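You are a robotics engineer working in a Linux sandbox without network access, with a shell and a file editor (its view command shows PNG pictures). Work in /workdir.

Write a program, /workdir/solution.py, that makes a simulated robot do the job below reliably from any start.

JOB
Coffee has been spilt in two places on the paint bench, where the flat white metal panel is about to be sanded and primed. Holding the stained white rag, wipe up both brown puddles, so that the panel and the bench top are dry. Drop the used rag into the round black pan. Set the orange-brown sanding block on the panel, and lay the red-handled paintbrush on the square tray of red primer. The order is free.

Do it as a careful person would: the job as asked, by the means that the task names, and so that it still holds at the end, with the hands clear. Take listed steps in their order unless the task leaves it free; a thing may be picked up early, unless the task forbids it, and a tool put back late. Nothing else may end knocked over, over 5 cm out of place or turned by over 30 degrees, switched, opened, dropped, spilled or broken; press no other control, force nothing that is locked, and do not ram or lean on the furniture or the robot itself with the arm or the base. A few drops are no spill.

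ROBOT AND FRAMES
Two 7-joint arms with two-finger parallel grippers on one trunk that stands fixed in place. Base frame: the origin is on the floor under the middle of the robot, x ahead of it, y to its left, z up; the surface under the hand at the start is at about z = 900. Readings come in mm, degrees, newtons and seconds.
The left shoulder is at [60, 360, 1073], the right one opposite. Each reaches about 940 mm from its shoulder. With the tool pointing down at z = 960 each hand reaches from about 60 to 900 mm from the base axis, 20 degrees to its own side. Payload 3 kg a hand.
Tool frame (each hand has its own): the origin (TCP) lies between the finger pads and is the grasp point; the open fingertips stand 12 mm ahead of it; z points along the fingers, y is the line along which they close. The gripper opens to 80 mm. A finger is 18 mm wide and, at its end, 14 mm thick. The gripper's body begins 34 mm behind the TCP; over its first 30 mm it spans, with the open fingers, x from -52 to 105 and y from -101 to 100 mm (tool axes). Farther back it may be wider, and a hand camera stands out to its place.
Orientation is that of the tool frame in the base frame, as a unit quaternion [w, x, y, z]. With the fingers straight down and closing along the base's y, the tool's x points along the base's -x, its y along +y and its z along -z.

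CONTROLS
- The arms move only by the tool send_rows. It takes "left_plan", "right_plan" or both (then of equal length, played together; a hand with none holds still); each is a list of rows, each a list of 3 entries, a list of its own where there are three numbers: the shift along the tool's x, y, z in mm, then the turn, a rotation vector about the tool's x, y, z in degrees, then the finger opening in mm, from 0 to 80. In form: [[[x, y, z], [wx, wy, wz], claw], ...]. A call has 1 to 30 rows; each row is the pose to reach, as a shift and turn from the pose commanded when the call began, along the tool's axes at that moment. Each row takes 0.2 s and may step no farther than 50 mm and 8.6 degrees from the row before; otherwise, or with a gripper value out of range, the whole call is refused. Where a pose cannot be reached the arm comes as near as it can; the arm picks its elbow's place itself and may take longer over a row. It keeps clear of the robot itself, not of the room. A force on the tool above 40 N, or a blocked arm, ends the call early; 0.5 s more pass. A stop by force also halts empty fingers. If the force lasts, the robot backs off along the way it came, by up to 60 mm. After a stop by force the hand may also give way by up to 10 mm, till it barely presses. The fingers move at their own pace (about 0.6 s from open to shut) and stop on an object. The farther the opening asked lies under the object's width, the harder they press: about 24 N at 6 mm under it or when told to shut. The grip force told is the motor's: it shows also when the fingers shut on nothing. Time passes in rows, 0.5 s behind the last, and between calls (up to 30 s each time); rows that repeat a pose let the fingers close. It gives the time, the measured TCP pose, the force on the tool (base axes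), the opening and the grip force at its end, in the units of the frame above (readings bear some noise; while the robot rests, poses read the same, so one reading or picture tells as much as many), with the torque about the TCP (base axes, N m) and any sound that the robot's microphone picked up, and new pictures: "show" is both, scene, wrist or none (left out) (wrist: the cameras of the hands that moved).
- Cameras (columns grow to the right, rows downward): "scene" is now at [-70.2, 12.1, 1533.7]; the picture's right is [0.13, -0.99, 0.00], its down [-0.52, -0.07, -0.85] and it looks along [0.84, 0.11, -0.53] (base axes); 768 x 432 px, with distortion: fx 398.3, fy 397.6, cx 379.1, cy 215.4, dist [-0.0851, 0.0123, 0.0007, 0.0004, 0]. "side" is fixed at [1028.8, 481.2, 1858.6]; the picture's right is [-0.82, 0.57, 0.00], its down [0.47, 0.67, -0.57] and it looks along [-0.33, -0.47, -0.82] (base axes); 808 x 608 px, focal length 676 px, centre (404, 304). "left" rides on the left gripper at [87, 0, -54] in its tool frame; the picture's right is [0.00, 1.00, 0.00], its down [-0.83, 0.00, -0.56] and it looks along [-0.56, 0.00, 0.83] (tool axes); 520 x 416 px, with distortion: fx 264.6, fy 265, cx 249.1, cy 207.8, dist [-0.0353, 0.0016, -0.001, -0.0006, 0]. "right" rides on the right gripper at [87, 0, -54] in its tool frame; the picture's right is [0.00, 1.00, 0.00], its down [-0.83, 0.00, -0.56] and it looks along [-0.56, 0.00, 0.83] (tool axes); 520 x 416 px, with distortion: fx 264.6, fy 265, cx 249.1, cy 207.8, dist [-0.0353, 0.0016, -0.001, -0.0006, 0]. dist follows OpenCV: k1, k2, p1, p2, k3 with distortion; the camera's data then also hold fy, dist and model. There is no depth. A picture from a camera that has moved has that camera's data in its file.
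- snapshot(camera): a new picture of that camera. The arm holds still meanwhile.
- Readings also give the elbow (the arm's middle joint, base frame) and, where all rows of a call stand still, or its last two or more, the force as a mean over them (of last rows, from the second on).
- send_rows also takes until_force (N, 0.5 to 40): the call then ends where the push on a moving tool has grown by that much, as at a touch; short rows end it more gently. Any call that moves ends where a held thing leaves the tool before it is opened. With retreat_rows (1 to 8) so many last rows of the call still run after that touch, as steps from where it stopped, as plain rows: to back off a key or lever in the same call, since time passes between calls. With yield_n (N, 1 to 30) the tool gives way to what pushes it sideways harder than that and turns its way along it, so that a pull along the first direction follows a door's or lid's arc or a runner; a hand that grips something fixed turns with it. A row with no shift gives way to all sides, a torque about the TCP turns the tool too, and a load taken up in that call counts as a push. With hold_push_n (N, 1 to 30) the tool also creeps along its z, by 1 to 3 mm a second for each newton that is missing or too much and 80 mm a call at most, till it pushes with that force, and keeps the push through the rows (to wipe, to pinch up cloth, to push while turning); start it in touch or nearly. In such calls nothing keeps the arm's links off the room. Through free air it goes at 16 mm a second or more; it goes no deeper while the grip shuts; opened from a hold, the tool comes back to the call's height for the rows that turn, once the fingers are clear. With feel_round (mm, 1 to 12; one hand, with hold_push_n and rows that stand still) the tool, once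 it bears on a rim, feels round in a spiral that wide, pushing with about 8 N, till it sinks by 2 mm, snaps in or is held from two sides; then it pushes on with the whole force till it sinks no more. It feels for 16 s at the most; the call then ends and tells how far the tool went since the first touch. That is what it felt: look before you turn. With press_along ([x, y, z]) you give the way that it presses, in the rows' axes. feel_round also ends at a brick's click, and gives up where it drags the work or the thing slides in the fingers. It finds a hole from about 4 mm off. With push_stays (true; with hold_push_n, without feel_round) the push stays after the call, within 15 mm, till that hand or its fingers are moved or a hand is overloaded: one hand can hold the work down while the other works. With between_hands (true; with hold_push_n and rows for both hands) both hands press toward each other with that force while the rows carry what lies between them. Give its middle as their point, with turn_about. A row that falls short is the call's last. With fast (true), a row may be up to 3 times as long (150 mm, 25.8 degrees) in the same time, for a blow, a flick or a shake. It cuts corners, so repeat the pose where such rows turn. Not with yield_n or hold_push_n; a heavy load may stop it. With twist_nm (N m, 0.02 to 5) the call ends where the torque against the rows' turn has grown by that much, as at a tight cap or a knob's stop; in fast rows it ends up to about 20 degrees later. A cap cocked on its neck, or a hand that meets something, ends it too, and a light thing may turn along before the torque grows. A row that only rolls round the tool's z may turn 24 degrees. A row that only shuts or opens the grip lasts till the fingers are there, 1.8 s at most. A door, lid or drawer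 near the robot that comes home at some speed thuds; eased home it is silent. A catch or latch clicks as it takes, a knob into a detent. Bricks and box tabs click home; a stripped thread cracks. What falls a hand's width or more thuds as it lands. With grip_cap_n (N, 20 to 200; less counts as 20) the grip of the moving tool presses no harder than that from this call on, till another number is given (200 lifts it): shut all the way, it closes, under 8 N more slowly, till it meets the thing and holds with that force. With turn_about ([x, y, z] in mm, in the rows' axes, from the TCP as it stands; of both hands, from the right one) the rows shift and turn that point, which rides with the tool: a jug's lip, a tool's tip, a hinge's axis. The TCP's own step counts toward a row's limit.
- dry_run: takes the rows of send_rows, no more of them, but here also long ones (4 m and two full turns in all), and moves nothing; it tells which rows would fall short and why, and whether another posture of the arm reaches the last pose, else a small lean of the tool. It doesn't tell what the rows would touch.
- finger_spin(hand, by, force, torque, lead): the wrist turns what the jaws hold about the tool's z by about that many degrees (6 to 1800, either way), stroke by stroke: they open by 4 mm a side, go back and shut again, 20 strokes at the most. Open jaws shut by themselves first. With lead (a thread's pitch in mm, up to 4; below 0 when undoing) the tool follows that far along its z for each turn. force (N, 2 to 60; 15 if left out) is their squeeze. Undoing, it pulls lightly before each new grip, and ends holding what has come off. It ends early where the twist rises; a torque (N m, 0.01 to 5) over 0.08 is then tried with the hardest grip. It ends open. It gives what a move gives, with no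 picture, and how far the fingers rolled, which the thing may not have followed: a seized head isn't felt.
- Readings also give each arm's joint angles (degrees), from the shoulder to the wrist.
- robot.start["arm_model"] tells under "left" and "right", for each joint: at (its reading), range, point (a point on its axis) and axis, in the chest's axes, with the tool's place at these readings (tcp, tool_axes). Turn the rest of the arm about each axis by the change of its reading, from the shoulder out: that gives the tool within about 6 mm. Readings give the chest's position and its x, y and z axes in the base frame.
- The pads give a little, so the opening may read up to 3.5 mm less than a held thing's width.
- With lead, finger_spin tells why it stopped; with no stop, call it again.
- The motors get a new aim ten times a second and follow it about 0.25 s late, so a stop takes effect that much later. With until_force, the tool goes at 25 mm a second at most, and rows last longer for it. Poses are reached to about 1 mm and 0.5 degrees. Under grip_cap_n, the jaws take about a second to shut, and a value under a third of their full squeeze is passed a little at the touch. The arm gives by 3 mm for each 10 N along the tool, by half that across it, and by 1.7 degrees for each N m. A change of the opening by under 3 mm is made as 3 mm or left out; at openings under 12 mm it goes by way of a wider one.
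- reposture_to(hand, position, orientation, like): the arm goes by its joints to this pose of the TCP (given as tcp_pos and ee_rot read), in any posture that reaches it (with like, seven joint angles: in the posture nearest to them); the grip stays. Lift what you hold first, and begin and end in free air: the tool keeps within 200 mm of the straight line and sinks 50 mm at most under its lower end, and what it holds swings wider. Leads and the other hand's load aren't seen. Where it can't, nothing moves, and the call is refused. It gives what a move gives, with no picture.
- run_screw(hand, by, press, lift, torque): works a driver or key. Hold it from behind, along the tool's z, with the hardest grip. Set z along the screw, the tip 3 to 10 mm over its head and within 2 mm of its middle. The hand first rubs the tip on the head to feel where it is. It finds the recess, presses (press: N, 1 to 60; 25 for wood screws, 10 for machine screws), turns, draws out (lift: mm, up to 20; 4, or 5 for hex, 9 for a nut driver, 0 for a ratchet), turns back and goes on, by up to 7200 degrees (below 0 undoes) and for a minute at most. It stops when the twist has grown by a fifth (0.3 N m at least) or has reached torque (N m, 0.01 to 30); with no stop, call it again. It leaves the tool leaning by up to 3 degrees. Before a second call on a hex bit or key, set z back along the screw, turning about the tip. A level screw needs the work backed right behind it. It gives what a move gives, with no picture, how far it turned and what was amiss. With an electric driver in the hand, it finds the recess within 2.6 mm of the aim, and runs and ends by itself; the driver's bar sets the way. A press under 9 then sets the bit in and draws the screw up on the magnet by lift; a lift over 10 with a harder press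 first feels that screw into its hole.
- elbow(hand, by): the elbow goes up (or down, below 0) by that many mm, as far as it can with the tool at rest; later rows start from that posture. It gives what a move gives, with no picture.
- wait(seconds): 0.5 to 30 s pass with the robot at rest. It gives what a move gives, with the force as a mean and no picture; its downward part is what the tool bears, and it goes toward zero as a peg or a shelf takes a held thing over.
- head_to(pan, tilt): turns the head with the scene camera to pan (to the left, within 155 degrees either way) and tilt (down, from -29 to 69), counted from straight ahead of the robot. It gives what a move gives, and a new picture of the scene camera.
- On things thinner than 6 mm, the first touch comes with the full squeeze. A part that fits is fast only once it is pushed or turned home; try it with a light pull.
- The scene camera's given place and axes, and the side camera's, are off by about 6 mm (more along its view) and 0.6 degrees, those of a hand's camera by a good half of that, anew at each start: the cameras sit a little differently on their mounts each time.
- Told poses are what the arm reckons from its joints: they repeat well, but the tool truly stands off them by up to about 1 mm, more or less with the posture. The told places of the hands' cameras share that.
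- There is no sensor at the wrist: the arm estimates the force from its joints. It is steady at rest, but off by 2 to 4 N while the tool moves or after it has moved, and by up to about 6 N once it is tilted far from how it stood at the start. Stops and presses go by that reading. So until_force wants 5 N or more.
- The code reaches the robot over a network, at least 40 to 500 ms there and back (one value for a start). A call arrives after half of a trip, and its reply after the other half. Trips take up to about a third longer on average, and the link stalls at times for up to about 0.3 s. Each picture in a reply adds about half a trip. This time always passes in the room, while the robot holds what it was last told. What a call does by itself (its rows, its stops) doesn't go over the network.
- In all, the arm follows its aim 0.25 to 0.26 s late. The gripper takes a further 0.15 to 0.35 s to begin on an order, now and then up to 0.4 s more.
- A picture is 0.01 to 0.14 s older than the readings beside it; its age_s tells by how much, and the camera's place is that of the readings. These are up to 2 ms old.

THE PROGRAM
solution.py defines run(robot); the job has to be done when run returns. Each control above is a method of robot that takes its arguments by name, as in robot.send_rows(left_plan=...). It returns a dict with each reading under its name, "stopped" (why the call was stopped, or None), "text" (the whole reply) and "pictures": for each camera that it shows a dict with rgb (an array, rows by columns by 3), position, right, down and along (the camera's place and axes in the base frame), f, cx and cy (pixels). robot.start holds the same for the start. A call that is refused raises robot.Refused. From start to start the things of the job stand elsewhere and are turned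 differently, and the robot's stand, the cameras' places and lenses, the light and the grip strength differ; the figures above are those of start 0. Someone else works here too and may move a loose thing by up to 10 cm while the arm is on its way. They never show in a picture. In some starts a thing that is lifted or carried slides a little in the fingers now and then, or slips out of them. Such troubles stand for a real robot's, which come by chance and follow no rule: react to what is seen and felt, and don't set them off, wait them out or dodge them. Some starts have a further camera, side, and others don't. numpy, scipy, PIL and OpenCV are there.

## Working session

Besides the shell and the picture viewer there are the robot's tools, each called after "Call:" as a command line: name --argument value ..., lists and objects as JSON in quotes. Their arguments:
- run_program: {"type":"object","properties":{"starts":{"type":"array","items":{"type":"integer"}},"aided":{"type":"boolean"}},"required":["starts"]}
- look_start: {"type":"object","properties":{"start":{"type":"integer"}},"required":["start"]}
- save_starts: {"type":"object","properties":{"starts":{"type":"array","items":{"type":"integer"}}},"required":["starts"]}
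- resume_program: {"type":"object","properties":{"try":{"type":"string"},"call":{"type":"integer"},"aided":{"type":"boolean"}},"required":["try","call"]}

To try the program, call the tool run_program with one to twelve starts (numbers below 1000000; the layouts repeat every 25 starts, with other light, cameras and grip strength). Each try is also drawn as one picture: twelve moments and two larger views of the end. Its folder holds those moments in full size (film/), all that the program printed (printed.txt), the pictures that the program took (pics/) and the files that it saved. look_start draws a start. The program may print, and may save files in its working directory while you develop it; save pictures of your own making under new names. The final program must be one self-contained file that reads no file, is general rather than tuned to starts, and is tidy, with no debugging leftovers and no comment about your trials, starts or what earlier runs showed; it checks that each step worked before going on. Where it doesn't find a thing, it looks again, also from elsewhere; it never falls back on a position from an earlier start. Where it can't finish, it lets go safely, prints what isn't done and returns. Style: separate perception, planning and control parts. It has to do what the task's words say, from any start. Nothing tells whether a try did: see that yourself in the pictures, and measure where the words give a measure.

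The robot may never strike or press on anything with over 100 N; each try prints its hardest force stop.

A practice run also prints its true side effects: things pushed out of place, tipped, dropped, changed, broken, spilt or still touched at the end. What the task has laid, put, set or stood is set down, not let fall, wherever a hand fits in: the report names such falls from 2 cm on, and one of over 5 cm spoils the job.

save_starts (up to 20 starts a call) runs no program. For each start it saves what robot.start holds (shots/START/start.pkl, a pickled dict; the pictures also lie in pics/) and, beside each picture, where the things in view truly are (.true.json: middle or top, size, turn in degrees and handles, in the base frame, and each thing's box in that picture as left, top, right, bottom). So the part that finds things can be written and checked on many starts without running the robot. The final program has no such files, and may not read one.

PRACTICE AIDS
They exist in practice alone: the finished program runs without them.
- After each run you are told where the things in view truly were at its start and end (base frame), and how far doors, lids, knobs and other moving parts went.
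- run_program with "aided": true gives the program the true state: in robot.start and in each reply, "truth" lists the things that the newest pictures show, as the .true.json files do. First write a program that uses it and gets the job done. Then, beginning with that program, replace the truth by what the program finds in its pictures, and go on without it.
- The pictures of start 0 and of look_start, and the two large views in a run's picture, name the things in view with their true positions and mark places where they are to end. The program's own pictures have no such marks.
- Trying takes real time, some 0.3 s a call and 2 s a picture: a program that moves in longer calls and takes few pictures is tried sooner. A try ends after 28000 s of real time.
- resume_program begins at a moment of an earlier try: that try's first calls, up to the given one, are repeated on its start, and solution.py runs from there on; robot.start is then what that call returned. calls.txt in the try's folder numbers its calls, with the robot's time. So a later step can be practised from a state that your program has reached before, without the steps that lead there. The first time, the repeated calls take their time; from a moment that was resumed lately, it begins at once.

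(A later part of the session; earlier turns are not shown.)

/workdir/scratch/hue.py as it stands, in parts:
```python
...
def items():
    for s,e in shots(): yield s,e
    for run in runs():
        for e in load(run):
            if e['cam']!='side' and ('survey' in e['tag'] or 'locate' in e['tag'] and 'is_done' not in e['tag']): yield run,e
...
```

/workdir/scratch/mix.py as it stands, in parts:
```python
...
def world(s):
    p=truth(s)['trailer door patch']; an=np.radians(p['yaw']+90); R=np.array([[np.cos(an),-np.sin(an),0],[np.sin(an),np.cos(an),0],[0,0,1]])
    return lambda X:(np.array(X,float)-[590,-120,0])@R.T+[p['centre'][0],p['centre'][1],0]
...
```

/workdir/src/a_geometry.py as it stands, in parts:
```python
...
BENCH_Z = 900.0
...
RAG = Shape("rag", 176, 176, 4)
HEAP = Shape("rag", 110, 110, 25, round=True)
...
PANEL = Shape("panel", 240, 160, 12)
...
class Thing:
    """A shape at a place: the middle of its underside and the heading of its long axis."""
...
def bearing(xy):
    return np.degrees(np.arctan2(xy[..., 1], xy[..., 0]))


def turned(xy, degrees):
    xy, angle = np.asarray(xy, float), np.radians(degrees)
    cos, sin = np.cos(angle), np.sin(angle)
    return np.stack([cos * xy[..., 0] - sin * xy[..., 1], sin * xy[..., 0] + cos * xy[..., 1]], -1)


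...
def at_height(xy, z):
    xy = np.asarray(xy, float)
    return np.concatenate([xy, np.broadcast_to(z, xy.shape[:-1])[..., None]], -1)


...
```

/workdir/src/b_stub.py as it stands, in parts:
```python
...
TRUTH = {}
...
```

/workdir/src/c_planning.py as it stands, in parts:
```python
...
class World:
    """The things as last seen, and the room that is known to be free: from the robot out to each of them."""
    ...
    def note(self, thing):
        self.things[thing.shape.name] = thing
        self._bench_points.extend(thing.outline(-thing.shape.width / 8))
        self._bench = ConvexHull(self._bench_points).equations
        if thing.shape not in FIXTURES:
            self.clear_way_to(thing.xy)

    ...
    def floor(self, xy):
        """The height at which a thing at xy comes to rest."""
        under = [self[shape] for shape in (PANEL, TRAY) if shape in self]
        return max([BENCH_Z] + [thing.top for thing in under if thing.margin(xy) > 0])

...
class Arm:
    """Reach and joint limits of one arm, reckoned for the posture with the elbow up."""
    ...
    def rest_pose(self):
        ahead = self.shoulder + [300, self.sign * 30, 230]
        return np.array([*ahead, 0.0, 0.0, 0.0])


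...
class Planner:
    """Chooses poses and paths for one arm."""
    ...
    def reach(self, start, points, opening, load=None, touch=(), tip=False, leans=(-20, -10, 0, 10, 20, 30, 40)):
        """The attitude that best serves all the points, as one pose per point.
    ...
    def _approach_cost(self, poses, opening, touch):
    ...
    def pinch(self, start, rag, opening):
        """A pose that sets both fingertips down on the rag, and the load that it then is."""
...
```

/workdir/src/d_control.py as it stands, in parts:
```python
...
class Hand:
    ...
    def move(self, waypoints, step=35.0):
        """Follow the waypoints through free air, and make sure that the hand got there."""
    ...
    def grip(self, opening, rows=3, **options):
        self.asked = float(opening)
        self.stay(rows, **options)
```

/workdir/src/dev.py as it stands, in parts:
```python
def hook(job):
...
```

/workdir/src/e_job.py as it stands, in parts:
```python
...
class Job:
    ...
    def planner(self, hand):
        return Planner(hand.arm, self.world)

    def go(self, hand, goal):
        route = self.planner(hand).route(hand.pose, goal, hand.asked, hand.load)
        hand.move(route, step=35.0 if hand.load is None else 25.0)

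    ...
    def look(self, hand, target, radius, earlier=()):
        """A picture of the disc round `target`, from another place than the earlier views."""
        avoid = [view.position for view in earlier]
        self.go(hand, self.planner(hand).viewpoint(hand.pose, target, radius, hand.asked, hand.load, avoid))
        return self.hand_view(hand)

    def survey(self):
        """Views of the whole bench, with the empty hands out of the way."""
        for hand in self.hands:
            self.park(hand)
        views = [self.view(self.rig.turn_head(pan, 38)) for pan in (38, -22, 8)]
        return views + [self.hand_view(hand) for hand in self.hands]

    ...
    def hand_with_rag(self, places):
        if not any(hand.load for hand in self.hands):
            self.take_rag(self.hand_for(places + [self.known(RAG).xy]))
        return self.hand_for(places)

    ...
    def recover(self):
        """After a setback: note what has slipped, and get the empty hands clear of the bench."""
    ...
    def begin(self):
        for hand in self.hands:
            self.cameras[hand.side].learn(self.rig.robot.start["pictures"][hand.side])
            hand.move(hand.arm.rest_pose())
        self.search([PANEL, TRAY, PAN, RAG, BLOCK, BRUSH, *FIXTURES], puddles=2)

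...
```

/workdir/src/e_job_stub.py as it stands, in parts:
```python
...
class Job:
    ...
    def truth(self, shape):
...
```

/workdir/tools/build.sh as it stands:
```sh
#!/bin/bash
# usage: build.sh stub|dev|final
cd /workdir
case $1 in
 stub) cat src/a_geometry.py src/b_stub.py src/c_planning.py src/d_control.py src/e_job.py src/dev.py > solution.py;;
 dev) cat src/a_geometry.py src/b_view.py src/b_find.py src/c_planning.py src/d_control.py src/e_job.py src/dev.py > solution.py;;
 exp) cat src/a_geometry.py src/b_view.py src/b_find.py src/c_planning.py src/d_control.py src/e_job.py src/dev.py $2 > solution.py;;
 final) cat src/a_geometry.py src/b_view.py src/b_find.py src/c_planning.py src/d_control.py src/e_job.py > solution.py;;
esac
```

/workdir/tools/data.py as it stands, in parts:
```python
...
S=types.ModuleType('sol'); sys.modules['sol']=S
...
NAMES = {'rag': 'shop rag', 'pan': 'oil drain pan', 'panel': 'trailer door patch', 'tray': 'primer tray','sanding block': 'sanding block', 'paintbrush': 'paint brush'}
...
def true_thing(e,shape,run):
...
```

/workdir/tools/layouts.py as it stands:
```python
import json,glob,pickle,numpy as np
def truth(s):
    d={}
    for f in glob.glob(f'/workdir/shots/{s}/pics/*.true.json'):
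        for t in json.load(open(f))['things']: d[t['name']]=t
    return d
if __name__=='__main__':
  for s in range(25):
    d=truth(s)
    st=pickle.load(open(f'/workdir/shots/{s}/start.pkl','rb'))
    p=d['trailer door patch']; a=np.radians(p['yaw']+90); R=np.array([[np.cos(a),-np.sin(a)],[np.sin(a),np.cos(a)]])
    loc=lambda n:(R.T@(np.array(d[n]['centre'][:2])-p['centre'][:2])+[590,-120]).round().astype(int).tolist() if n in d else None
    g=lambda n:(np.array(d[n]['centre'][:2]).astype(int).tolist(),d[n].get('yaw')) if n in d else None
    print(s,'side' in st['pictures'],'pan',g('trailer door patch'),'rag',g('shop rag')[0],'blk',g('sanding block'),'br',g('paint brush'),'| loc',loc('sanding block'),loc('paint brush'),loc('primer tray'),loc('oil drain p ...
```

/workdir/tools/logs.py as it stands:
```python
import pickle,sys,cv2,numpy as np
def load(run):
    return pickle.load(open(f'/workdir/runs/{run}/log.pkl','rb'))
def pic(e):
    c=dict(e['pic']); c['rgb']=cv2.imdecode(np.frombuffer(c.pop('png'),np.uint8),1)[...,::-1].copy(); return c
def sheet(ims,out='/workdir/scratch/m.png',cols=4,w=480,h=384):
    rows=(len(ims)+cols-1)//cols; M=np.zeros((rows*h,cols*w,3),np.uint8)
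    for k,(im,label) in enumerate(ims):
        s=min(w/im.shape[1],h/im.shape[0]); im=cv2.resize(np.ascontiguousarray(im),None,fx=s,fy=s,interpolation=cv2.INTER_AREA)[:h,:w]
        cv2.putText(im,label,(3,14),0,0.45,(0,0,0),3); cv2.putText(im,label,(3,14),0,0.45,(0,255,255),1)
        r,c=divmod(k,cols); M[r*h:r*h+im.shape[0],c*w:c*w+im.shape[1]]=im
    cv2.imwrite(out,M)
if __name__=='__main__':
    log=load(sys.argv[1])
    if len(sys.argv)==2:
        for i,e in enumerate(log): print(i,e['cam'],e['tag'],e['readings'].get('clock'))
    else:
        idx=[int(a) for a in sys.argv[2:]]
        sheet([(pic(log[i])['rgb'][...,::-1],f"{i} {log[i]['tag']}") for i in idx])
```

Call:
run_program --starts '[50,57,73]' --aided true

```text
start 50: the program ran to its end; ended at 287 s after 112 calls; force stops 0; side effects: none; picture: runs/012_start50/film.png
truly, at the start (base frame, mm): shop rag middle [970.0, -251.0, 901.0], its own corners [[867.0, -179.0, 901.0], [900.0, -353.0, 901.0], [1070.0, -318.0, 903.0], [1042.0, -150.0, 901.0]], 100% lying open; oil drain pan middle [770.0, -310.0, 930.0], turned 90.0 degrees; sanding block middle [617.0, 437.0, 915.0], turned -93.0 degrees; trailer door patch middle [590.0, -120.0, 906.0], turned -90.0 degrees; paint brush middle [496.0, 283.0, 908.0], turned -92.0 degrees; primer tray middle [710.0, 180.0, 908.0], turned 90.0 degrees; paint mixer lid middle [907.0, 480.0, 1157.0], turned to -0.0 degrees (shut 0.0, open 100.0)
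truly, at the end (base frame, mm): shop rag middle [765.0, -332.0, 924.0], its own corners [[722.0, -358.0, 905.0], [749.0, -319.0, 918.0], [792.0, -322.0, 905.0], [812.0, -288.0, 905.0]], 28% lying open; oil drain pan middle [770.0, -310.0, 930.0], turned 90.0 degrees; sanding block middle [585.0, -117.0, 927.0], turned 90.0 degrees; trailer door patch middle [590.0, -120.0, 906.0], turned -90.0 degrees; paint brush middle [709.0, 187.0, 923.0], turned -90.0 degrees; primer tray middle [710.0, 180.0, 908.0], turned 90.0 degrees
truly, parts that move: paint mixer lid turns from 0 (shut) to 100 (open) degrees: -0 at the start, -0 to -0 on the way, -0 at the end; spray gun trigger turns from 0 (shut) to 22 (open) degrees: -0 at the start, -0 to -0 on the way, -0 at the end; paint mixer timer dial turns from 0 (shut) to 180 (open) degrees: 0 at the start, 0 to 0 on the way, 0 at the end; paint bench disc drawer slides from 0 (shut) to 359 (open) mm: 0 at the start, 0 to 0 on the way, 0 at the end; paint bench buckle drawer slides from 0 (shut) to 359 (open) mm: 0 at the start, 0 to 0 on the way, 0 at the end
UNDONE [] 286.9

start 57: the program ran to its end; ended at 428 s after 143 calls; force stops 0; side effects: none; picture: runs/012_start57/film.png
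truly, at the start (base frame, mm): shop rag middle [770.0, 249.0, 901.0], its own corners [[667.0, 321.0, 901.0], [700.0, 147.0, 901.0], [870.0, 182.0, 903.0], [842.0, 349.0, 901.0]], 100% lying open; oil drain pan middle [570.0, 190.0, 930.0], turned 90.0 degrees; sanding block middle [511.0, 898.0, 915.0], turned 95.0 degrees; trailer door patch middle [390.0, 380.0, 906.0], turned -90.0 degrees; paint brush middle [339.0, 579.0, 908.0], turned -173.0 degrees; primer tray middle [510.0, 680.0, 908.0], turned 90.0 degrees
truly, at the end (base frame, mm): shop rag middle [576.0, 205.0, 921.0], its own corners [[586.0, 196.0, 905.0], [551.0, 182.0, 905.0], [601.0, 182.0, 905.0], [597.0, 245.0, 905.0]], 27% lying open; oil drain pan middle [570.0, 190.0, 930.0], turned 90.0 degrees; sanding block middle [388.0, 380.0, 927.0], turned 45.0 degrees; trailer door patch middle [390.0, 380.0, 906.0], turned -90.0 degrees; paint brush middle [504.0, 680.0, 923.0], turned -89.0 degrees; primer tray middle [510.0, 680.0, 908.0], turned 90.0 degrees
truly, parts that move: spray gun trigger turns from 0 (shut) to 22 (open) degrees: -0 at the start, -0 to -0 on the way, -0 at the end; paint mixer lid turns from 0 (shut) to 100 (open) degrees: -0 at the start, -0 to -0 on the way, -0 at the end; paint mixer timer dial turns from 0 (shut) to 180 (open) degrees: 0 at the start, 0 to 0 on the way, 0 at the end; paint bench disc drawer slides from 0 (shut) to 359 (open) mm: 0 at the start, 0 to 0 on the way, 0 at the end; paint bench buckle drawer slides from 0 (shut) to 359 (open) mm: 0 at the start, 0 to 0 on the way, 0 at the end
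Setback: the fingertips missed the sanding block
  [moved] None put/pick_up/locate:tray sanding block [511. 898. 915.] [500. 994. 915.]
  [moved] None put/pick_up/locate:sanding block sanding block [500. 994. 915.] [455. 962. 915.]
UNDONE [] 428.3

start 73: the program ran to its end; ended at 439 s after 158 calls; force stops 0; side effects: none; picture: runs/012_start73/film.png
truly, at the start (base frame, mm): shop rag middle [970.0, -251.0, 901.0], its own corners [[867.0, -179.0, 901.0], [900.0, -353.0, 901.0], [1070.0, -318.0, 903.0], [1042.0, -150.0, 901.0]], 100% lying open; oil drain pan middle [770.0, -310.0, 930.0], turned 90.0 degrees; sanding block middle [739.0, 537.0, 915.0], turned 167.0 degrees; trailer door patch middle [590.0, -120.0, 906.0], turned -90.0 degrees; paint brush middle [576.0, 138.0, 908.0], turned 73.0 degrees; primer tray middle [710.0, 180.0, 908.0], turned 90.0 degrees
truly, at the end (base frame, mm): shop rag middle [756.0, -323.0, 926.0], its own corners [[705.0, -332.0, 918.0], [754.0, -304.0, 917.0], [741.0, -319.0, 905.0], [797.0, -320.0, 905.0]], 25% lying open; oil drain pan middle [770.0, -310.0, 930.0], turned 90.0 degrees; sanding block middle [591.0, -120.0, 927.0], turned 91.0 degrees; trailer door patch middle [591.0, -118.0, 906.0], turned -90.0 degrees; paint brush middle [710.0, 179.0, 923.0], turned 31.0 degrees; primer tray middle [710.0, 180.0, 908.0], turned 90.0 degrees
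truly, parts that move: spray gun trigger turns from 0 (shut) to 22 (open) degrees: -0 at the start, -0 to -0 on the way, -0 at the end; paint mixer lid turns from 0 (shut) to 100 (open) degrees: -0 at the start, -0 to -0 on the way, -0 at the end; paint mixer timer dial turns from 0 (shut) to 180 (open) degrees: 0 at the start, 0 to 0 on the way, 0 at the end; paint bench disc drawer slides from 0 (shut) to 359 (open) mm: 0 at the start, 0 to 0 on the way, 0 at the end; paint bench buckle drawer slides from 0 (shut) to 359 (open) mm: 0 at the start, 0 to 0 on the way, 0 at the end
  [moved] None put/pick_up/locate:sanding block sanding block [739. 537. 915.] [666. 484. 915.]
  [stop] 293.2 stopped in row 9 (left hand): the held thing left the tool; the commanded pose is now the measured one
Setback: the sanding block is not in the fingers
  [moved] None put/pick_up/locate:tray sanding block [666. 484. 915.] [649. 354. 915.]
  [stop] 374.6 stopped in row 7 (left hand): the held thing left the tool; the commanded pose is now the measured one
Setback: the sanding block is not in the fingers
  [moved] None put/pick_up/locate:panel sanding block [649. 354. 915.] [578. 337. 915.]
UNDONE [] 438.4
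```

```bash
cd /workdir; export OMP_NUM_THREADS=1; cat > tools/trace.py <<'EOF'
import sys; sys.path.insert(0,'/workdir/tools')
from data import *
np.set_printoptions(precision=0,suppress=True,linewidth=200)
run,name=sys.argv[1],sys.argv[2]; key=[k for k in NAMES if name in k][0]
log=load(run)
for i,e in enumerate(log):
    if len(sys.argv)>3 and not int(sys.argv[3])<=i<=int(sys.argv[4]): continue
    t=e['truths'].get(NAMES[key]); w=log[min(i+1,len(log)-1)]['world'].get(key); cam=e['cam'] if e['cam'] in('left','right') else 'left'
    print(i,e['cam'],e['tag'][-42:],e['readings'].get('clock'),'tcp',np.array(e['readings'][cam+'_tcp_pos']),'true',t and (np.array(t['centre']),t.get('yaw')),'*' if NAMES[key] in e['now'] else '','-> believed',w and (w['xy'],round(w['yaw'])))
EOF
python tools/trace.py 012_start57 block 22 45; python tools/trace.py 012_start73 block 22 50;  python tools/trace.py 012_start57 block 22 22; grep -n "" runs/012_start57/calls.txt | sed -n 76,104p | tr '\n' ';'
```

```text
22 left bin_rag/locate:pan 216.2 tcp [ 288.  443. 1207.] true (array([511., 898., 915.]), 95.0) * -> believed (array([502., 892.]), 95)
23 left bin_rag 221.2 tcp [ 566.  198. 1084.] true (array([511., 898., 915.]), 95.0) * -> believed (array([502., 892.]), 95)
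24 left bin_rag 232.9 tcp [ 558.  212. 1162.] true (array([511., 898., 915.]), 95.0) * -> believed (array([502., 892.]), 95)
25 left put/pick_up/locate:panel 236.2 tcp [ 384.  368. 1197.] true (array([511., 898., 915.]), 95.0) * -> believed (array([502., 892.]), 95)
26 left put/pick_up/measure_fixtures:paint mixer 241.6 tcp [ 556.  909. 1378.] true (array([511., 898., 915.]), 95.0) * -> believed (array([502., 892.]), 95)
27 left put/pick_up/locate:sanding block 245.1 tcp [ 451.  843. 1129.] true (array([511., 898., 915.]), 95.0) * -> believed (array([509., 900.]), 95)
28 left pick_up/draw_nearer/approach:sanding block 265.8 tcp [ 496.  884. 1041.] true (array([511., 898., 915.]), 95.0) * -> believed (array([507., 899.]), 95)
29 left put/pick_up/locate:tray 288.8 tcp [ 518.  696. 1082.] true (array([500., 994., 915.]), 95.0) * -> believed (array([507., 899.]), 95)
30 left put/pick_up/locate:paintbrush 291.8 tcp [ 387.  624. 1120.] true (array([500., 994., 915.]), 95.0) * -> believed (array([507., 899.]), 95)
31 left put/pick_up/approach:paintbrush 297.4 tcp [ 328.  576. 1015.] true (array([500., 994., 915.]), 95.0) * -> believed (array([507., 899.]), 95)
32 left put 311.6 tcp [505. 658. 960.] true (array([500., 994., 915.]), 95.0) * -> believed (array([507., 899.]), 95)
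33 scene put 311.6 tcp [505. 658. 960.] true (array([500., 994., 915.]), 95.0) * -> believed (array([507., 899.]), 95)
34 left put/is_done/locate:tray 322.1 tcp [ 527.  689. 1084.] true (array([500., 994., 915.]), 95.0) * -> believed (array([507., 899.]), 95)
35 left put/is_done/locate:paintbrush 324.4 tcp [ 521.  681. 1148.] true (array([500., 994., 915.]), 95.0) * -> believed (array([507., 899.]), 95)
36 left put/pick_up/locate:panel 328.3 tcp [ 469.  371. 1186.] true (array([500., 994., 915.]), 95.0) * -> believed (array([507., 899.]), 95)
37 left put/pick_up/locate:sanding block 334.8 tcp [ 495.  898. 1082.] true (array([500., 994., 915.]), 95.0) * -> believed (array([495., 991.]), 96)
38 left put/pick_up/locate:sanding block 341.0 tcp [ 453.  983. 1136.] true (array([500., 994., 915.]), 95.0) * -> believed (array([497., 998.]), 95)
39 left pick_up/draw_nearer/approach:sanding block 355.1 tcp [ 486.  981. 1043.] true (array([500., 994., 915.]), 95.0) * -> believed (array([495., 995.]), 95)
40 left pick_up/draw_nearer/approach:sanding block 362.5 tcp [ 495.  994. 1042.] true (array([500., 994., 915.]), 95.0) * -> believed (array([451., 963.]), 95)
41 left put/pick_up/locate:sanding block 385.8 tcp [ 438.  965. 1083.] true (array([455., 962., 915.]), 95.0) * -> believed (array([451., 962.]), 95)
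42 left put/pick_up/approach:sanding block 393.8 tcp [ 450.  975. 1016.] true (array([455., 962., 915.]), 95.0) * -> believed None
43 left put 411.1 tcp [384. 379. 958.] true (array([386., 380., 956.]), 45.0) * -> believed None
44 scene put 411.1 tcp [384. 379. 958.] true (array([386., 380., 956.]), 45.0) * -> believed (array([387., 379.]), 45)
45 left put/is_done/locate:panel 421.7 tcp [ 389.  366. 1197.] true (array([388., 380., 927.]), 45.0) * -> believed (array([387., 379.]), 45)
22 right bin_rag 206.1 tcp [ 754. -313. 1162.] true (array([739., 537., 915.]), 167.0) * -> believed (array([742., 540.]), 168)
23 left put/pick_up/locate:panel 221.2 tcp [ 515. -111. 1188.] true (array([739., 537., 915.]), 167.0) * -> believed (array([742., 540.]), 168)
24 left put/pick_up/measure_fixtures:paint mixer 231.9 tcp [ 764.  484. 1386.] true (array([739., 537., 915.]), 167.0) * -> believed (array([742., 540.]), 168)
25 left put/pick_up/measure_fixtures:paint can 245.0 tcp [ 608.  578. 1158.] true (array([739., 537., 915.]), 167.0) * -> believed (array([742., 540.]), 168)
26 left put/pick_up/locate:sanding block 249.6 tcp [ 697.  526. 1151.] true (array([739., 537., 915.]), 167.0) * -> believed (array([737., 537.]), 168)
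27 left pick_up/draw_nearer/approach:sanding block 258.7 tcp [ 707.  503. 1037.] true (array([739., 537., 915.]), 167.0) * -> believed (array([666., 482.]), 166)
28 left put/pick_up/locate:sanding block 278.8 tcp [ 653.  481. 1083.] true (array([666., 484., 915.]), 170.0) * -> believed (array([666., 484.]), 170)
29 left put/pick_up/approach:sanding block 281.3 tcp [ 665.  485. 1017.] true (array([666., 484., 915.]), 170.0) * -> believed (array([642., 289.]), -216)
30 left put/pick_up/locate:tray 301.3 tcp [ 695.  193. 1084.] true (array([649., 354., 915.]), 154.0) * -> believed (array([642., 289.]), -216)
31 left put/pick_up/locate:paintbrush 306.5 tcp [ 593.  138. 1132.] true (array([649., 354., 915.]), 154.0) * -> believed (array([642., 289.]), -216)
32 left put/pick_up/approach:paintbrush 314.1 tcp [ 578.  146. 1015.] true (array([649., 354., 915.]), 154.0) * -> believed (array([642., 289.]), -216)
33 left put 327.2 tcp [728. 190. 962.] true (array([649., 354., 915.]), 154.0) * -> believed (array([642., 289.]), -216)
34 scene put 327.2 tcp [728. 190. 962.] true (array([649., 354., 915.]), 154.0) * -> believed (array([642., 289.]), -216)
35 left put/is_done/locate:tray 337.0 tcp [ 687.  197. 1082.] true (array([649., 354., 915.]), 154.0) * -> believed (array([642., 289.]), -216)
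36 left put/is_done/locate:paintbrush 342.5 tcp [ 696.  206. 1147.] true (array([649., 354., 915.]), 154.0) * -> believed (array([642., 289.]), -216)
37 left put/pick_up/locate:panel 349.1 tcp [ 607.  -83. 1194.] true (array([649., 354., 915.]), 154.0) * -> believed (array([642., 289.]), -216)
38 left put/pick_up/locate:sanding block 353.6 tcp [ 616.  294. 1081.] true (array([649., 354., 915.]), 154.0) * -> believed (array([649., 354.]), 153)
39 left put/pick_up/locate:sanding block 357.5 tcp [ 614.  366. 1079.] true (array([649., 354., 915.]), 154.0) * -> believed (array([648., 354.]), 153)
40 left put/pick_up/approach:sanding block 362.5 tcp [ 648.  353. 1017.] true (array([649., 354., 915.]), 154.0) * -> believed (array([572., 277.]), -219)
41 left put/pick_up/locate:panel 384.2 tcp [ 544.  -61. 1187.] true (array([578., 337., 915.]), 151.0) * -> believed (array([572., 277.]), -219)
42 left put/pick_up/locate:sanding block 390.9 tcp [ 600.  277. 1080.] true (array([578., 337., 915.]), 151.0) * -> believed (array([578., 337.]), 151)
43 left put/pick_up/locate:sanding block 395.5 tcp [ 649.  338. 1225.] true (array([578., 337., 915.]), 151.0) * -> believed (array([579., 337.]), 151)
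44 left put/pick_up/approach:sanding block 400.4 tcp [ 579.  337. 1017.] true (array([578., 337., 915.]), 151.0) * -> believed None
45 left put 415.7 tcp [ 589. -119.  958.] true (array([ 589., -119.,  956.]), 91.0) * -> believed None
46 scene put 415.7 tcp [ 589. -119.  958.] true (array([ 589., -119.,  956.]), 91.0) * -> believed (array([ 591., -119.]), -270)
47 left put/is_done/locate:panel 427.7 tcp [ 592.  -48. 1188.] true (array([ 591., -120.,  927.]), 91.0) * -> believed (array([ 591., -119.]), -270)
48 left put/is_done/locate:sanding block 431.0 tcp [ 592. -106. 1095.] true (array([ 591., -120.,  927.]), 91.0) * -> believed (array([ 591., -119.]), -270)
22 left bin_rag/locate:pan 216.2 tcp [ 288.  443. 1207.] true (array([511., 898., 915.]), 95.0) * -> believed (array([502., 892.]), 95)
76:76 241.9 s snapshot;77:77 245.1 s send_rows;78:78 245.4 s snapshot;79:79 265.8 s send_rows;80:80 266.1 s snapshot;81:81 275.2 s send_rows;82:82 278.6 s send_rows;83:83 279.9 s send_rows;84:84 281.5 s send_rows;85:85 283.9 s send_rows;86:86 285.5 s send_rows;87:87 288.8 s send_rows;88:88 289.1 s snapshot;89:89 291.8 s send_rows;90:90 292.1 s snapshot;91:91 297.4 s send_rows;92:92 297.7 s snapshot;93:93 299.5 s send_rows;94:94 303.5 s send_rows;95:95 305.7 s send_rows;96:96 307.8 s send_rows;97:97 311.6 s send_rows;98:98 311.9 s snapshot;99:99 312.4 s snapshot;100:100 315.0 s send_rows;101:101 317.0 s send_rows;102:102 319.2 s send_rows;103:103 322.1 s send_rows;104:104 322.4 s snapshot;
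```

View /workdir/runs/012_start57/film.png

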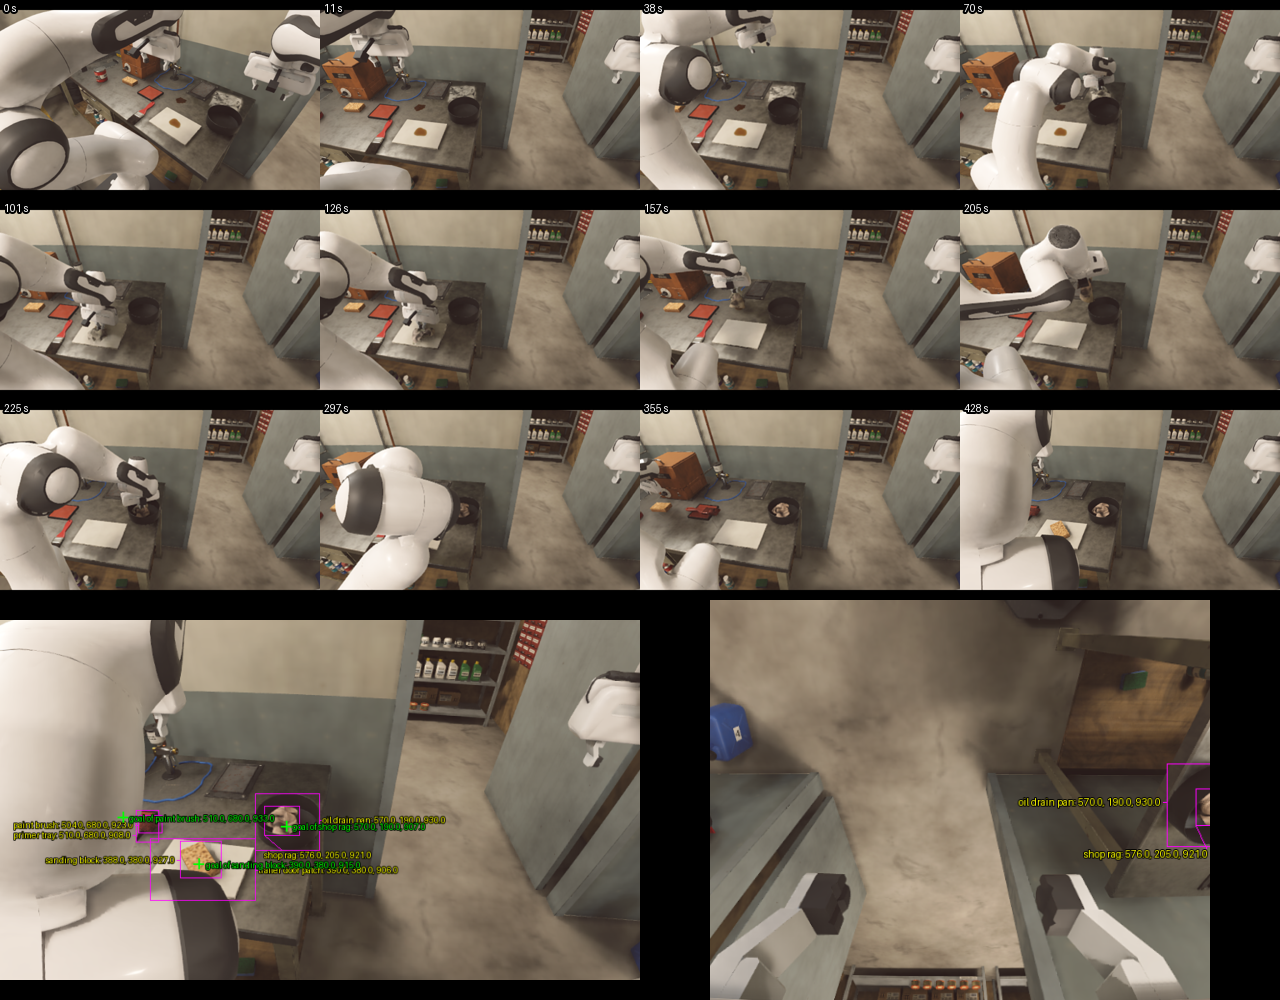

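```bash
cd /workdir; export OMP_NUM_THREADS=1; cat > src/exp6.py <<'EOF'


def run(robot):
    np.set_printoptions(suppress=True, precision=1)
    job = Job(robot)
    hook(job)
    own_find = job.finder.find

    def find(views, shape, near=None):
        if shape is not RAG or near is None:
            return own_find(views, shape, near)
        t = TRUTH['shop rag']
        xy = np.array(t['centre'][:2])
        if t.get('lies_open', 1) < 0.85:
            return Thing(HEAP, xy, 0.0, job.world.floor(xy))
        c = np.array(t['own_corners'], float)
        return Thing(RAG, xy, float(bearing(c[1] - c[0])), job.world.floor(xy))

    job.finder.find = find
    try:
        job.begin()
        p = job.world[PANEL]
        yaw = p.yaw if p.yaw < 0 else p.yaw - 180
        loc = lambda x, y: p.xy + turned([x - 590, y + 120], yaw + 90)
        sites = [(930, -200, 30), (850, -110, 150), (600, -130, 120), (790, -20, -100), (520, 10, 40), (690, -120, 30), (720, 110, 100), (830, -235, 80)]
        for x, y, rise in sites:
            try:
                hand = job.hand_with_rag([loc(790, -20), loc(770, -310), loc(590, -120)])
                print('held', hand.width, hand.load.height)
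                z = BENCH_Z + max(hand.load.height + rise, 15)
                pl = job.planner(hand)
                low, high = pl.reach(hand.pose, at_height([loc(x, y)] * 2, np.array([z, max(z, BENCH_Z + hand.load.height + 25)])), 0, hand.load, (PANEL,))
                job.go(hand, high)
                hand.move(low, step=15.0)
                hand.grip(25, rows=3)
                hand.slipped = True
                job.recover()
                views = []
                for _ in range(2):
                    views.append(job.look(hand, at_height(job.world[RAG].xy, BENCH_Z + 10), 140, views))
                job.survey()
                print('dropped at', (x, y, rise), 'believed', job.world[RAG].xy, TRUTH['shop rag'].get('centre'), TRUTH['shop rag'].get('lies_open'))
            except Trouble as trouble:
                print('Trouble', trouble)
                job.recover()
    finally:
        job.dump()
EOF
tools/build.sh exp src/exp6.py
```

```text
(no output)
```

Call:
run_program --starts '[51,53,82]' --aided true

```text
start 51: the program ran to its end; ended at 64 s after 40 calls; force stops 0; side effects: none; picture: runs/013_start51/film.png
truly, at the start (base frame, mm): shop rag middle [970.0, -251.0, 901.0], its own corners [[867.0, -179.0, 901.0], [900.0, -353.0, 901.0], [1070.0, -318.0, 903.0], [1042.0, -150.0, 901.0]], 100% lying open; oil drain pan middle [770.0, -310.0, 930.0], turned 90.0 degrees; sanding block middle [648.0, 377.0, 915.0], turned 42.0 degrees; trailer door patch middle [590.0, -120.0, 906.0], turned -90.0 degrees; paint brush middle [487.0, 281.0, 908.0], turned 83.0 degrees; primer tray middle [710.0, 180.0, 908.0], turned 90.0 degrees; paint mixer lid middle [907.0, 480.0, 1157.0], turned to -0.0 degrees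 (shut 0.0, open 100.0)
truly, at the end (base frame, mm): shop rag middle [970.0, -251.0, 901.0], its own corners [[867.0, -179.0, 901.0], [900.0, -353.0, 901.0], [1070.0, -318.0, 903.0], [1042.0, -150.0, 901.0]], 100% lying open; oil drain pan middle [770.0, -310.0, 930.0], turned 90.0 degrees; sanding block middle [648.0, 377.0, 915.0], turned 42.0 degrees; trailer door patch middle [590.0, -120.0, 906.0], turned -90.0 degrees; paint brush middle [487.0, 281.0, 908.0], turned 83.0 degrees; primer tray middle [710.0, 180.0, 908.0], turned 90.0 degrees
truly, parts that move: paint mixer lid turns from 0 (shut) to 100 (open) degrees: -0 at the start, -0 to -0 on the way, -0 at the end
Trouble no way to pinch the rag
Trouble no way to pinch the rag
Trouble no way to pinch the rag
Trouble no way to pinch the rag
Trouble no way to pinch the rag
Trouble no way to pinch the rag
Trouble no way to pinch the rag
Trouble no way to pinch the rag

start 53: the program ran to its end; ended at 247 s after 119 calls; force stops 0; side effects: white rag was laid on the spill, not wiped over it; picture: runs/013_start53/film.png
truly, at the start (base frame, mm): shop rag middle [721.0, -369.0, 901.0], its own corners [[698.0, -245.0, 901.0], [599.0, -391.0, 901.0], [743.0, -487.0, 903.0], [843.0, -349.0, 901.0]], 100% lying open; oil drain pan middle [537.0, -269.0, 930.0], turned 45.0 degrees; sanding block middle [961.0, 425.0, 915.0], turned -49.0 degrees; trailer door patch middle [544.0, -7.0, 906.0], turned -135.0 degrees; paint brush middle [675.0, 250.0, 908.0], turned -161.0 degrees; primer tray middle [841.0, 120.0, 908.0], turned 45.0 degrees
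truly, at the end (base frame, mm): shop rag middle [551.0, 1.0, 919.0], its own corners [[573.0, 104.0, 913.0], [458.0, 22.0, 913.0], [581.0, -77.0, 913.0], [643.0, -20.0, 916.0]], 56% lying open; oil drain pan middle [537.0, -269.0, 930.0], turned 45.0 degrees; sanding block middle [961.0, 425.0, 915.0], turned -49.0 degrees; trailer door patch middle [544.0, -7.0, 906.0], turned -135.0 degrees; paint brush middle [675.0, 250.0, 908.0], turned -161.0 degrees; primer tray middle [841.0, 120.0, 908.0], turned 45.0 degrees
truly, parts that move: spray gun trigger turns from 0 (shut) to 22 (open) degrees: -0 at the start, -0 to -0 on the way, -0 at the end
held 2.3 109.45079348883237
  [moved] None  shop rag [ 721. -369.  901.] [ 715. -302.  917.]
dropped at (930, -200, 30) believed [ 738.5 -291.2] [715.0, -302.0, 917.0] 0.38
held 4.6 170.0
  [moved] None  shop rag [ 715. -302.  917.] [ 739. -158.  910.]
dropped at (850, -110, 150) believed [ 746.7 -171.4] [739.0, -158.0, 910.0] 0.49
held 6.5 170.0
  [moved] None  shop rag [ 739. -158.  910.] [551.   1. 919.]
dropped at (600, -130, 120) believed [557.2  -6.7] [551.0, 1.0, 919.0] 0.56
Trouble no way to pinch the rag
Trouble no way to pinch the rag
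Trouble no way to pinch the rag
Trouble no way to pinch the rag
Trouble no way to pinch the rag

start 82: the program ran to its end; ended at 237 s after 119 calls; force stops 0; side effects: white rag was laid on the spill, not wiped over it; picture: runs/013_start82/film.png
truly, at the start (base frame, mm): shop rag middle [770.0, 249.0, 901.0], its own corners [[667.0, 321.0, 901.0], [700.0, 147.0, 901.0], [870.0, 182.0, 903.0], [842.0, 349.0, 901.0]], 100% lying open; oil drain pan middle [570.0, 190.0, 930.0], turned 90.0 degrees; sanding block middle [511.0, 898.0, 915.0], turned 95.0 degrees; trailer door patch middle [390.0, 380.0, 906.0], turned -90.0 degrees; paint brush middle [339.0, 579.0, 908.0], turned -173.0 degrees; primer tray middle [510.0, 680.0, 908.0], turned 90.0 degrees
truly, at the end (base frame, mm): shop rag middle [397.0, 379.0, 924.0], its own corners [[331.0, 329.0, 913.0], [437.0, 359.0, 913.0], [484.0, 350.0, 914.0], [377.0, 428.0, 913.0]], 51% lying open; oil drain pan middle [570.0, 190.0, 930.0], turned 90.0 degrees; sanding block middle [511.0, 898.0, 915.0], turned 95.0 degrees; trailer door patch middle [390.0, 380.0, 906.0], turned -90.0 degrees; paint brush middle [339.0, 579.0, 908.0], turned -173.0 degrees; primer tray middle [510.0, 680.0, 908.0], turned 90.0 degrees
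truly, parts that move: spray gun trigger turns from 0 (shut) to 22 (open) degrees: -0 at the start, -0 to -0 on the way, -0 at the end
held 2.3 109.45079348883237
  [moved] None  shop rag [770. 249. 901.] [722. 288. 922.]
dropped at (930, -200, 30) believed [725.3 299.5] [722.0, 288.0, 922.0] 0.31
held 16.4 170.0
  [moved] None  shop rag [722. 288. 922.] [642. 336. 909.]
dropped at (850, -110, 150) believed [645.1 389.7] [642.0, 336.0, 909.0] 0.47
held 7.0 170.0
  [moved] None  shop rag [642. 336. 909.] [397. 379. 924.]
dropped at (600, -130, 120) believed [395.6 370.1] [397.0, 379.0, 924.0] 0.51
Trouble no way to pinch the rag
Trouble no way to pinch the rag
Trouble no way to pinch the rag
Trouble no way to pinch the rag
Trouble no way to pinch the rag
```

```bash
cd /workdir; export OMP_NUM_THREADS=1; cat tools/fake.py | head -70; cat > scratch/dbg1.py <<'EOF'
import sys; sys.path.insert(0,'/workdir/tools')
from data import *
np.set_printoptions(precision=1,suppress=True,linewidth=200)
log=load('013_start51')
for i,e in enumerate(log[:12]): print(i,e['cam'],e['tag'],{k:(v['xy'],round(v['yaw'])) for k,v in e['world'].items()} if i in(9,10) else '', e['readings']['right_tcp_pos'], e['readings']['left_tcp_pos'])
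EOF
python scratch/dbg1.py
```

```text
"""Kinematic stand-in for the robot: checks the planning offline (stub perception)."""
import pickle,sys,time,types,numpy as np
from scipy.spatial.transform import Rotation as Rot
sys.path.insert(0,'/workdir/tools')
from layouts import truth
S=types.ModuleType('sol'); sys.modules['sol']=S
exec(compile(''.join(open('/workdir/src/'+f+'.py').read() for f in 'a_geometry b_stub c_planning d_control e_job'.split()),'sol','exec'),S.__dict__)
class Fake:
    class Refused(Exception): pass
    def __init__(s,n):
        s.start=pickle.load(open(f'/workdir/shots/{n}/start.pkl','rb')); s.t=truth(n); s.start['pictures']={}
        S.TRUTH.clear(); S.TRUTH.update(s.t)
        s.st={k:v for k,v in s.start.items()}; s.job=None; s.rows=0; s.pics=0
    def rep(s): return dict(s.st,stopped=None,pictures={})
    def send_rows(s,**k):
        for h in s.job.hands:
            rows=k.get(h.side+'_plan')
            if not rows: continue
            s.rows+=len(rows)+3
            p,R=s.job.rig.tool(h.side); yaw=h.pose[3]
            for r in rows:
                q=p+R@r[0]; Q=R@Rot.from_rotvec(r[1],degrees=True).as_matrix(); pose=S.pose_from_axes(q,Q); yaw+=S.wrapped(pose[3]-yaw)
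            if k.get('until_force')==6: q[2]+=5
            if 'hold_push_n' in k and np.linalg.norm(q-p)>10:
                t=min((s.t[n] for n in('sanding block','paint brush')),key=lambda t:S.apart(t['centre'][:2],p[:2])); t['centre']=(np.array(t['centre'])+[*(q-p)[:2],0]).tolist(); print('  slide',t['name'],h.pose.round(),(q-p).round())
            if h.load is not None:
                pose[3]=yaw; pose[:3]=q; th=h.load.thing(pose); t=s.t[S.NAMES[th.shape.name]]; t['centre']=[*th.xy.round().tolist(),0]; t['yaw']=round(th.yaw); t['foot_top_z']=[round(th.base),0]
            w=rows[-1][2]
            if w==0:
                w=s.st[h.side+'_gripper_width'] if h.load else 0
                for n,ww in(('shop rag',2.3),('sanding block',62),('paint brush',50)):
                    if not h.load and q[2]<(930 if ww>5 else 925) and S.apart(s.t[n]['centre'][:2],q[:2])<(95 if ww<5 else 70): w=ww
            x,y,z,qw=Rot.from_matrix(Q).as_quat()
            s.st[h.side+'_tcp_pos']=q.tolist(); s.st[h.side+'_ee_rot']=[qw,x,y,z]; s.st[h.side+'_gripper_width']=w
            s.st[h.side+'_joint angles']=[0]*6+[h.arm.sign*(yaw-h.arm.azimuth(q[:2]))]
        return s.rep()
    def snapshot(s,camera):
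        s.pics+=1
        pos=[0,0,1500]
        if camera in S.SIDES:
            p,R=s.job.rig.tool(camera); pos=p+R@S.CAMERA_AT
        return dict(s.rep(),pictures={camera:dict(position=pos)})
    def head_to(s,**k): return s.snapshot('scene')
def play(n,edit=None):
    f=Fake(n); t0=time.time()
    if edit: edit(f)
    job=S.Job(f); f.job=job
    ol=job.lifted
    def lifted(h,l): print('  take',l.shape.name,h.side,h.pose.round(),l.along,l.tilt); ol(h,l)
    job.lifted=lifted
    u=job.work()
    print('=====',n,u,'cpu',round(time.time()-t0,1),'robot s',round(f.rows*.2),'pics',f.pics,flush=True)
if __name__=='__main__':
  np.set_printoptions(suppress=True)
  for n in map(int,sys.argv[1:]): play(n)
0 scene   [506.7, -183.3, 1171.3] [585.3, 262.0, 1276.7]
1 right   [506.7, -183.3, 1171.3] [585.3, 262.0, 1276.7]
2 left   [506.7, -183.3, 1171.3] [585.3, 262.0, 1276.7]
3 side   [506.7, -183.3, 1171.3] [585.3, 262.0, 1276.7]
4 scene begin/search/survey  [359.7, -389.9, 1302.6] [359.7, 389.9, 1303.4]
5 scene begin/search/survey  [359.7, -389.9, 1302.6] [359.7, 389.9, 1303.4]
6 scene begin/search/survey  [359.7, -389.9, 1302.6] [359.7, 389.9, 1303.4]
7 left begin/search/survey  [359.7, -389.9, 1302.6] [359.7, 389.9, 1303.4]
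8 right begin/search/survey  [359.7, -389.9, 1302.6] [359.7, 389.9, 1303.4]
9 right hand_with_rag/take_rag/locate:rag {'panel': (array([ 596., -122.]), 89), 'tray': (array([711., 179.]), 90), 'pan': (array([ 785., -312.]), 162), 'rag': (array([ 986.6, -246.9]), 8), 'sanding block': (array([650.6, 374.6]), 42), 'paintbrush': (array([488.7, 279.9]), 82), 'paint mixer': (array([927., 495.]), 0), 'paint can': (array([599.8, 612.2]), -138)} [876.6, -270.6, 1116.9] [359.7, 389.9, 1303.4]
10 right hand_with_rag/take_rag/locate:rag {'panel': (array([ 596., -122.]), 89), 'tray': (array([711., 179.]), 90), 'pan': (array([ 785., -312.]), 162), 'rag': (array([ 970., -251.]), -79), 'sanding block': (array([650.6, 374.6]), 42), 'paintbrush': (array([488.7, 279.9]), 82), 'paint mixer': (array([927., 495.]), 0), 'paint can': (array([599.8, 612.2]), -138)} [899.7, -269.3, 1133.1] [359.7, 389.8, 1303.4]
11 right hand_with_rag/take_rag/locate:rag  [898.9, -269.3, 1133.4] [359.6, 389.9, 1303.4]
```

```bash
cd /workdir; export OMP_NUM_THREADS=1; cat >> tools/data.py <<'EOF'
def rebuild(e,n):
    """World and arms as at a log entry."""
    st=pickle.load(open(f'/workdir/shots/{n%25}/start.pkl','rb')); arms={s:S.Arm(s,st) for s in S.SIDES}
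    W=S.World([p[:2] for a in arms.values() for p in(a.shoulder,a.rest_pose())])
    for t in e['world'].values():
        sh=[s for s in vars(S).values() if isinstance(s,S.Shape) and s.name==t['shape']['name'] and s.round==t['shape']['round']][0]
        W.note(S.Thing(**dict(t,shape=sh)))
    return W,arms
def true_world(n):
    st=pickle.load(open(f'/workdir/shots/{n%25}/start.pkl','rb')); arms={s:S.Arm(s,st) for s in S.SIDES}
    W=S.World([p[:2] for a in arms.values() for p in(a.shoulder,a.rest_pose())])
    for sh in (S.PANEL,S.TRAY,S.PAN,S.RAG,S.BLOCK,S.BRUSH,S.MIXER,S.CAN): W.note(true_thing(dict(truths=truth(n)),sh,n))
    return W,arms
EOF
cat > scratch/dbg2.py <<'EOF'
import sys; sys.path.insert(0,'/workdir/tools')
from data import *
np.set_printoptions(precision=1,suppress=True,linewidth=200)
for n,side in((0,'right'),(7,'left'),(2,'right')):
  for dp in(-10,0,8,15,25):
    line=''
    for dr in((-15,0),(0,0),(15,0),(30,0),(0,-15),(0,15)):
        W,arms=true_world(n); P=S.Planner(arms[side],W)
        W.note(S.replace(W[S.PAN],xy=W[S.PAN].xy+[dp,0])); W.note(S.replace(W[S.RAG],xy=W[S.RAG].xy+dr))
        try:
            pose,load=P.pinch(arms[side].rest_pose(),W[S.RAG],60); line+=' | %s c%.1f'%(np.r_[pose[:2]-W[S.RAG].xy,pose[3],np.hypot(*pose[4:])].round().astype(int),P._approach_cost(pose[None],60,(S.RAG,))[0])
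        except S.Trouble: line+=' |        ---------       '
    print(n,dp,line)
EOF
python scratch/dbg2.py
```

```text
0 -10  | [-19  13 180  31] c0.5 | [-34  10 180  31] c0.6 | [-47  -9 165  31] c0.8 | [-69  20 180  31] c0.4 | [-34  10 165  31] c0.7 | [-31  -6 180  31] c0.6
0 0  | [-22  28 180  31] c0.6 | [-37  25 180  31] c0.7 | [-53  22 180  31] c0.9 | [-50   7 165  37] c1.8 | [-34  10 165  31] c1.3 | [-34  10 180  31] c0.7
0 8  | [-22  28 180  31] c1.1 | [-37  25 180  31] c1.4 | [-56  38 180  31] c0.5 | [-72  35 180  31] c0.7 | [-19  13 165  37] c1.9 | [-37  25 180  31] c0.6
0 15  | [-25  44 180  31] c1.0 |        ---------        |        ---------        |        ---------        |        ---------        | [-37  25 180  31] c0.8
0 25  |        ---------        |        ---------        |        ---------        |        ---------        |        ---------        |        ---------       
7 -10  | [  0   0 -15   0] c0.0 | [0 0 0 0] c0.0 | [0 0 0 0] c0.0 | [0 0 0 0] c0.0 | [  0   0 -15   0] c0.0 | [0 0 0 0] c0.0
7 0  | [  0   0 -30   0] c0.0 | [  0   0 -15   0] c0.0 | [0 0 0 0] c0.0 | [0 0 0 0] c0.0 | [  0   0 -15   0] c0.0 | [0 0 0 0] c0.0
7 8  | [  0   0 -30   0] c0.0 | [  0   0 -15   0] c0.0 | [0 0 0 0] c0.0 | [0 0 0 0] c0.0 | [  0   0 -30   0] c0.0 | [  0   0 -15   0] c0.0
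7 15  | [ 0  0 60  0] c0.0 | [  0   0 -30   0] c0.0 | [  0   0 -15   0] c0.0 | [0 0 0 0] c0.0 | [  0   0 -30   0] c0.0 | [  0   0 -15   0] c0.0
7 25  | [   0    0 -120    0] c0.0 | [  0   0 -30   0] c0.0 | [  0   0 -15   0] c0.0 | [  0   0 -15   0] c0.0 | [  0   0 -30   0] c0.0 | [  0   0 -15   0] c0.0
2 -10  | [0 0 0 0] c0.0 | [0 0 0 0] c0.0 | [0 0 0 0] c0.0 | [0 0 0 0] c0.0 | [0 0 0 0] c0.0 | [0 0 0 0] c0.0
2 0  | [ 0  0 15  0] c0.0 | [0 0 0 0] c0.0 | [0 0 0 0] c0.0 | [0 0 0 0] c0.0 | [0 0 0 0] c0.0 | [ 0  0 15  0] c0.0
2 8  | [ 0  0 15  0] c0.0 | [0 0 0 0] c0.0 | [0 0 0 0] c0.0 | [0 0 0 0] c0.0 | [0 0 0 0] c0.0 | [ 0  0 15  0] c0.0
2 15  | [ 0  0 15  0] c0.0 | [ 0  0 15  0] c0.0 | [0 0 0 0] c0.0 | [0 0 0 0] c0.0 | [0 0 0 0] c0.0 | [ 0  0 15  0] c0.0
2 25  | [  0   0 105   0] c0.0 | [ 0  0 15  0] c0.0 | [0 0 0 0] c0.0 | [0 0 0 0] c0.0 | [0 0 0 0] c0.0 | [ 0  0 15  0] c0.0
```

```bash
cd /workdir; export OMP_NUM_THREADS=1; cat > scratch/heaps.py <<'EOF'
import sys; sys.path.insert(0,'/workdir/tools')
from data import *
ims=[]
for run in sys.argv[1:]:
    for i,e in enumerate(load(run)):
        t=e['truths'].get('shop rag')
        if t and t.get('lies_open',1)<.9 and e['cam'] in S.SIDES and (e['tag']=='' or 'approach' in e['tag']):
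            ims.append((pic(e)['rgb'][...,::-1],f"{run[-2:]} {i} {t['lies_open']}"))
sheet(ims[:30],cols=6,w=320,h=256)
EOF
python scratch/heaps.py 013_start53 013_start82
```

```text
(no output)
```

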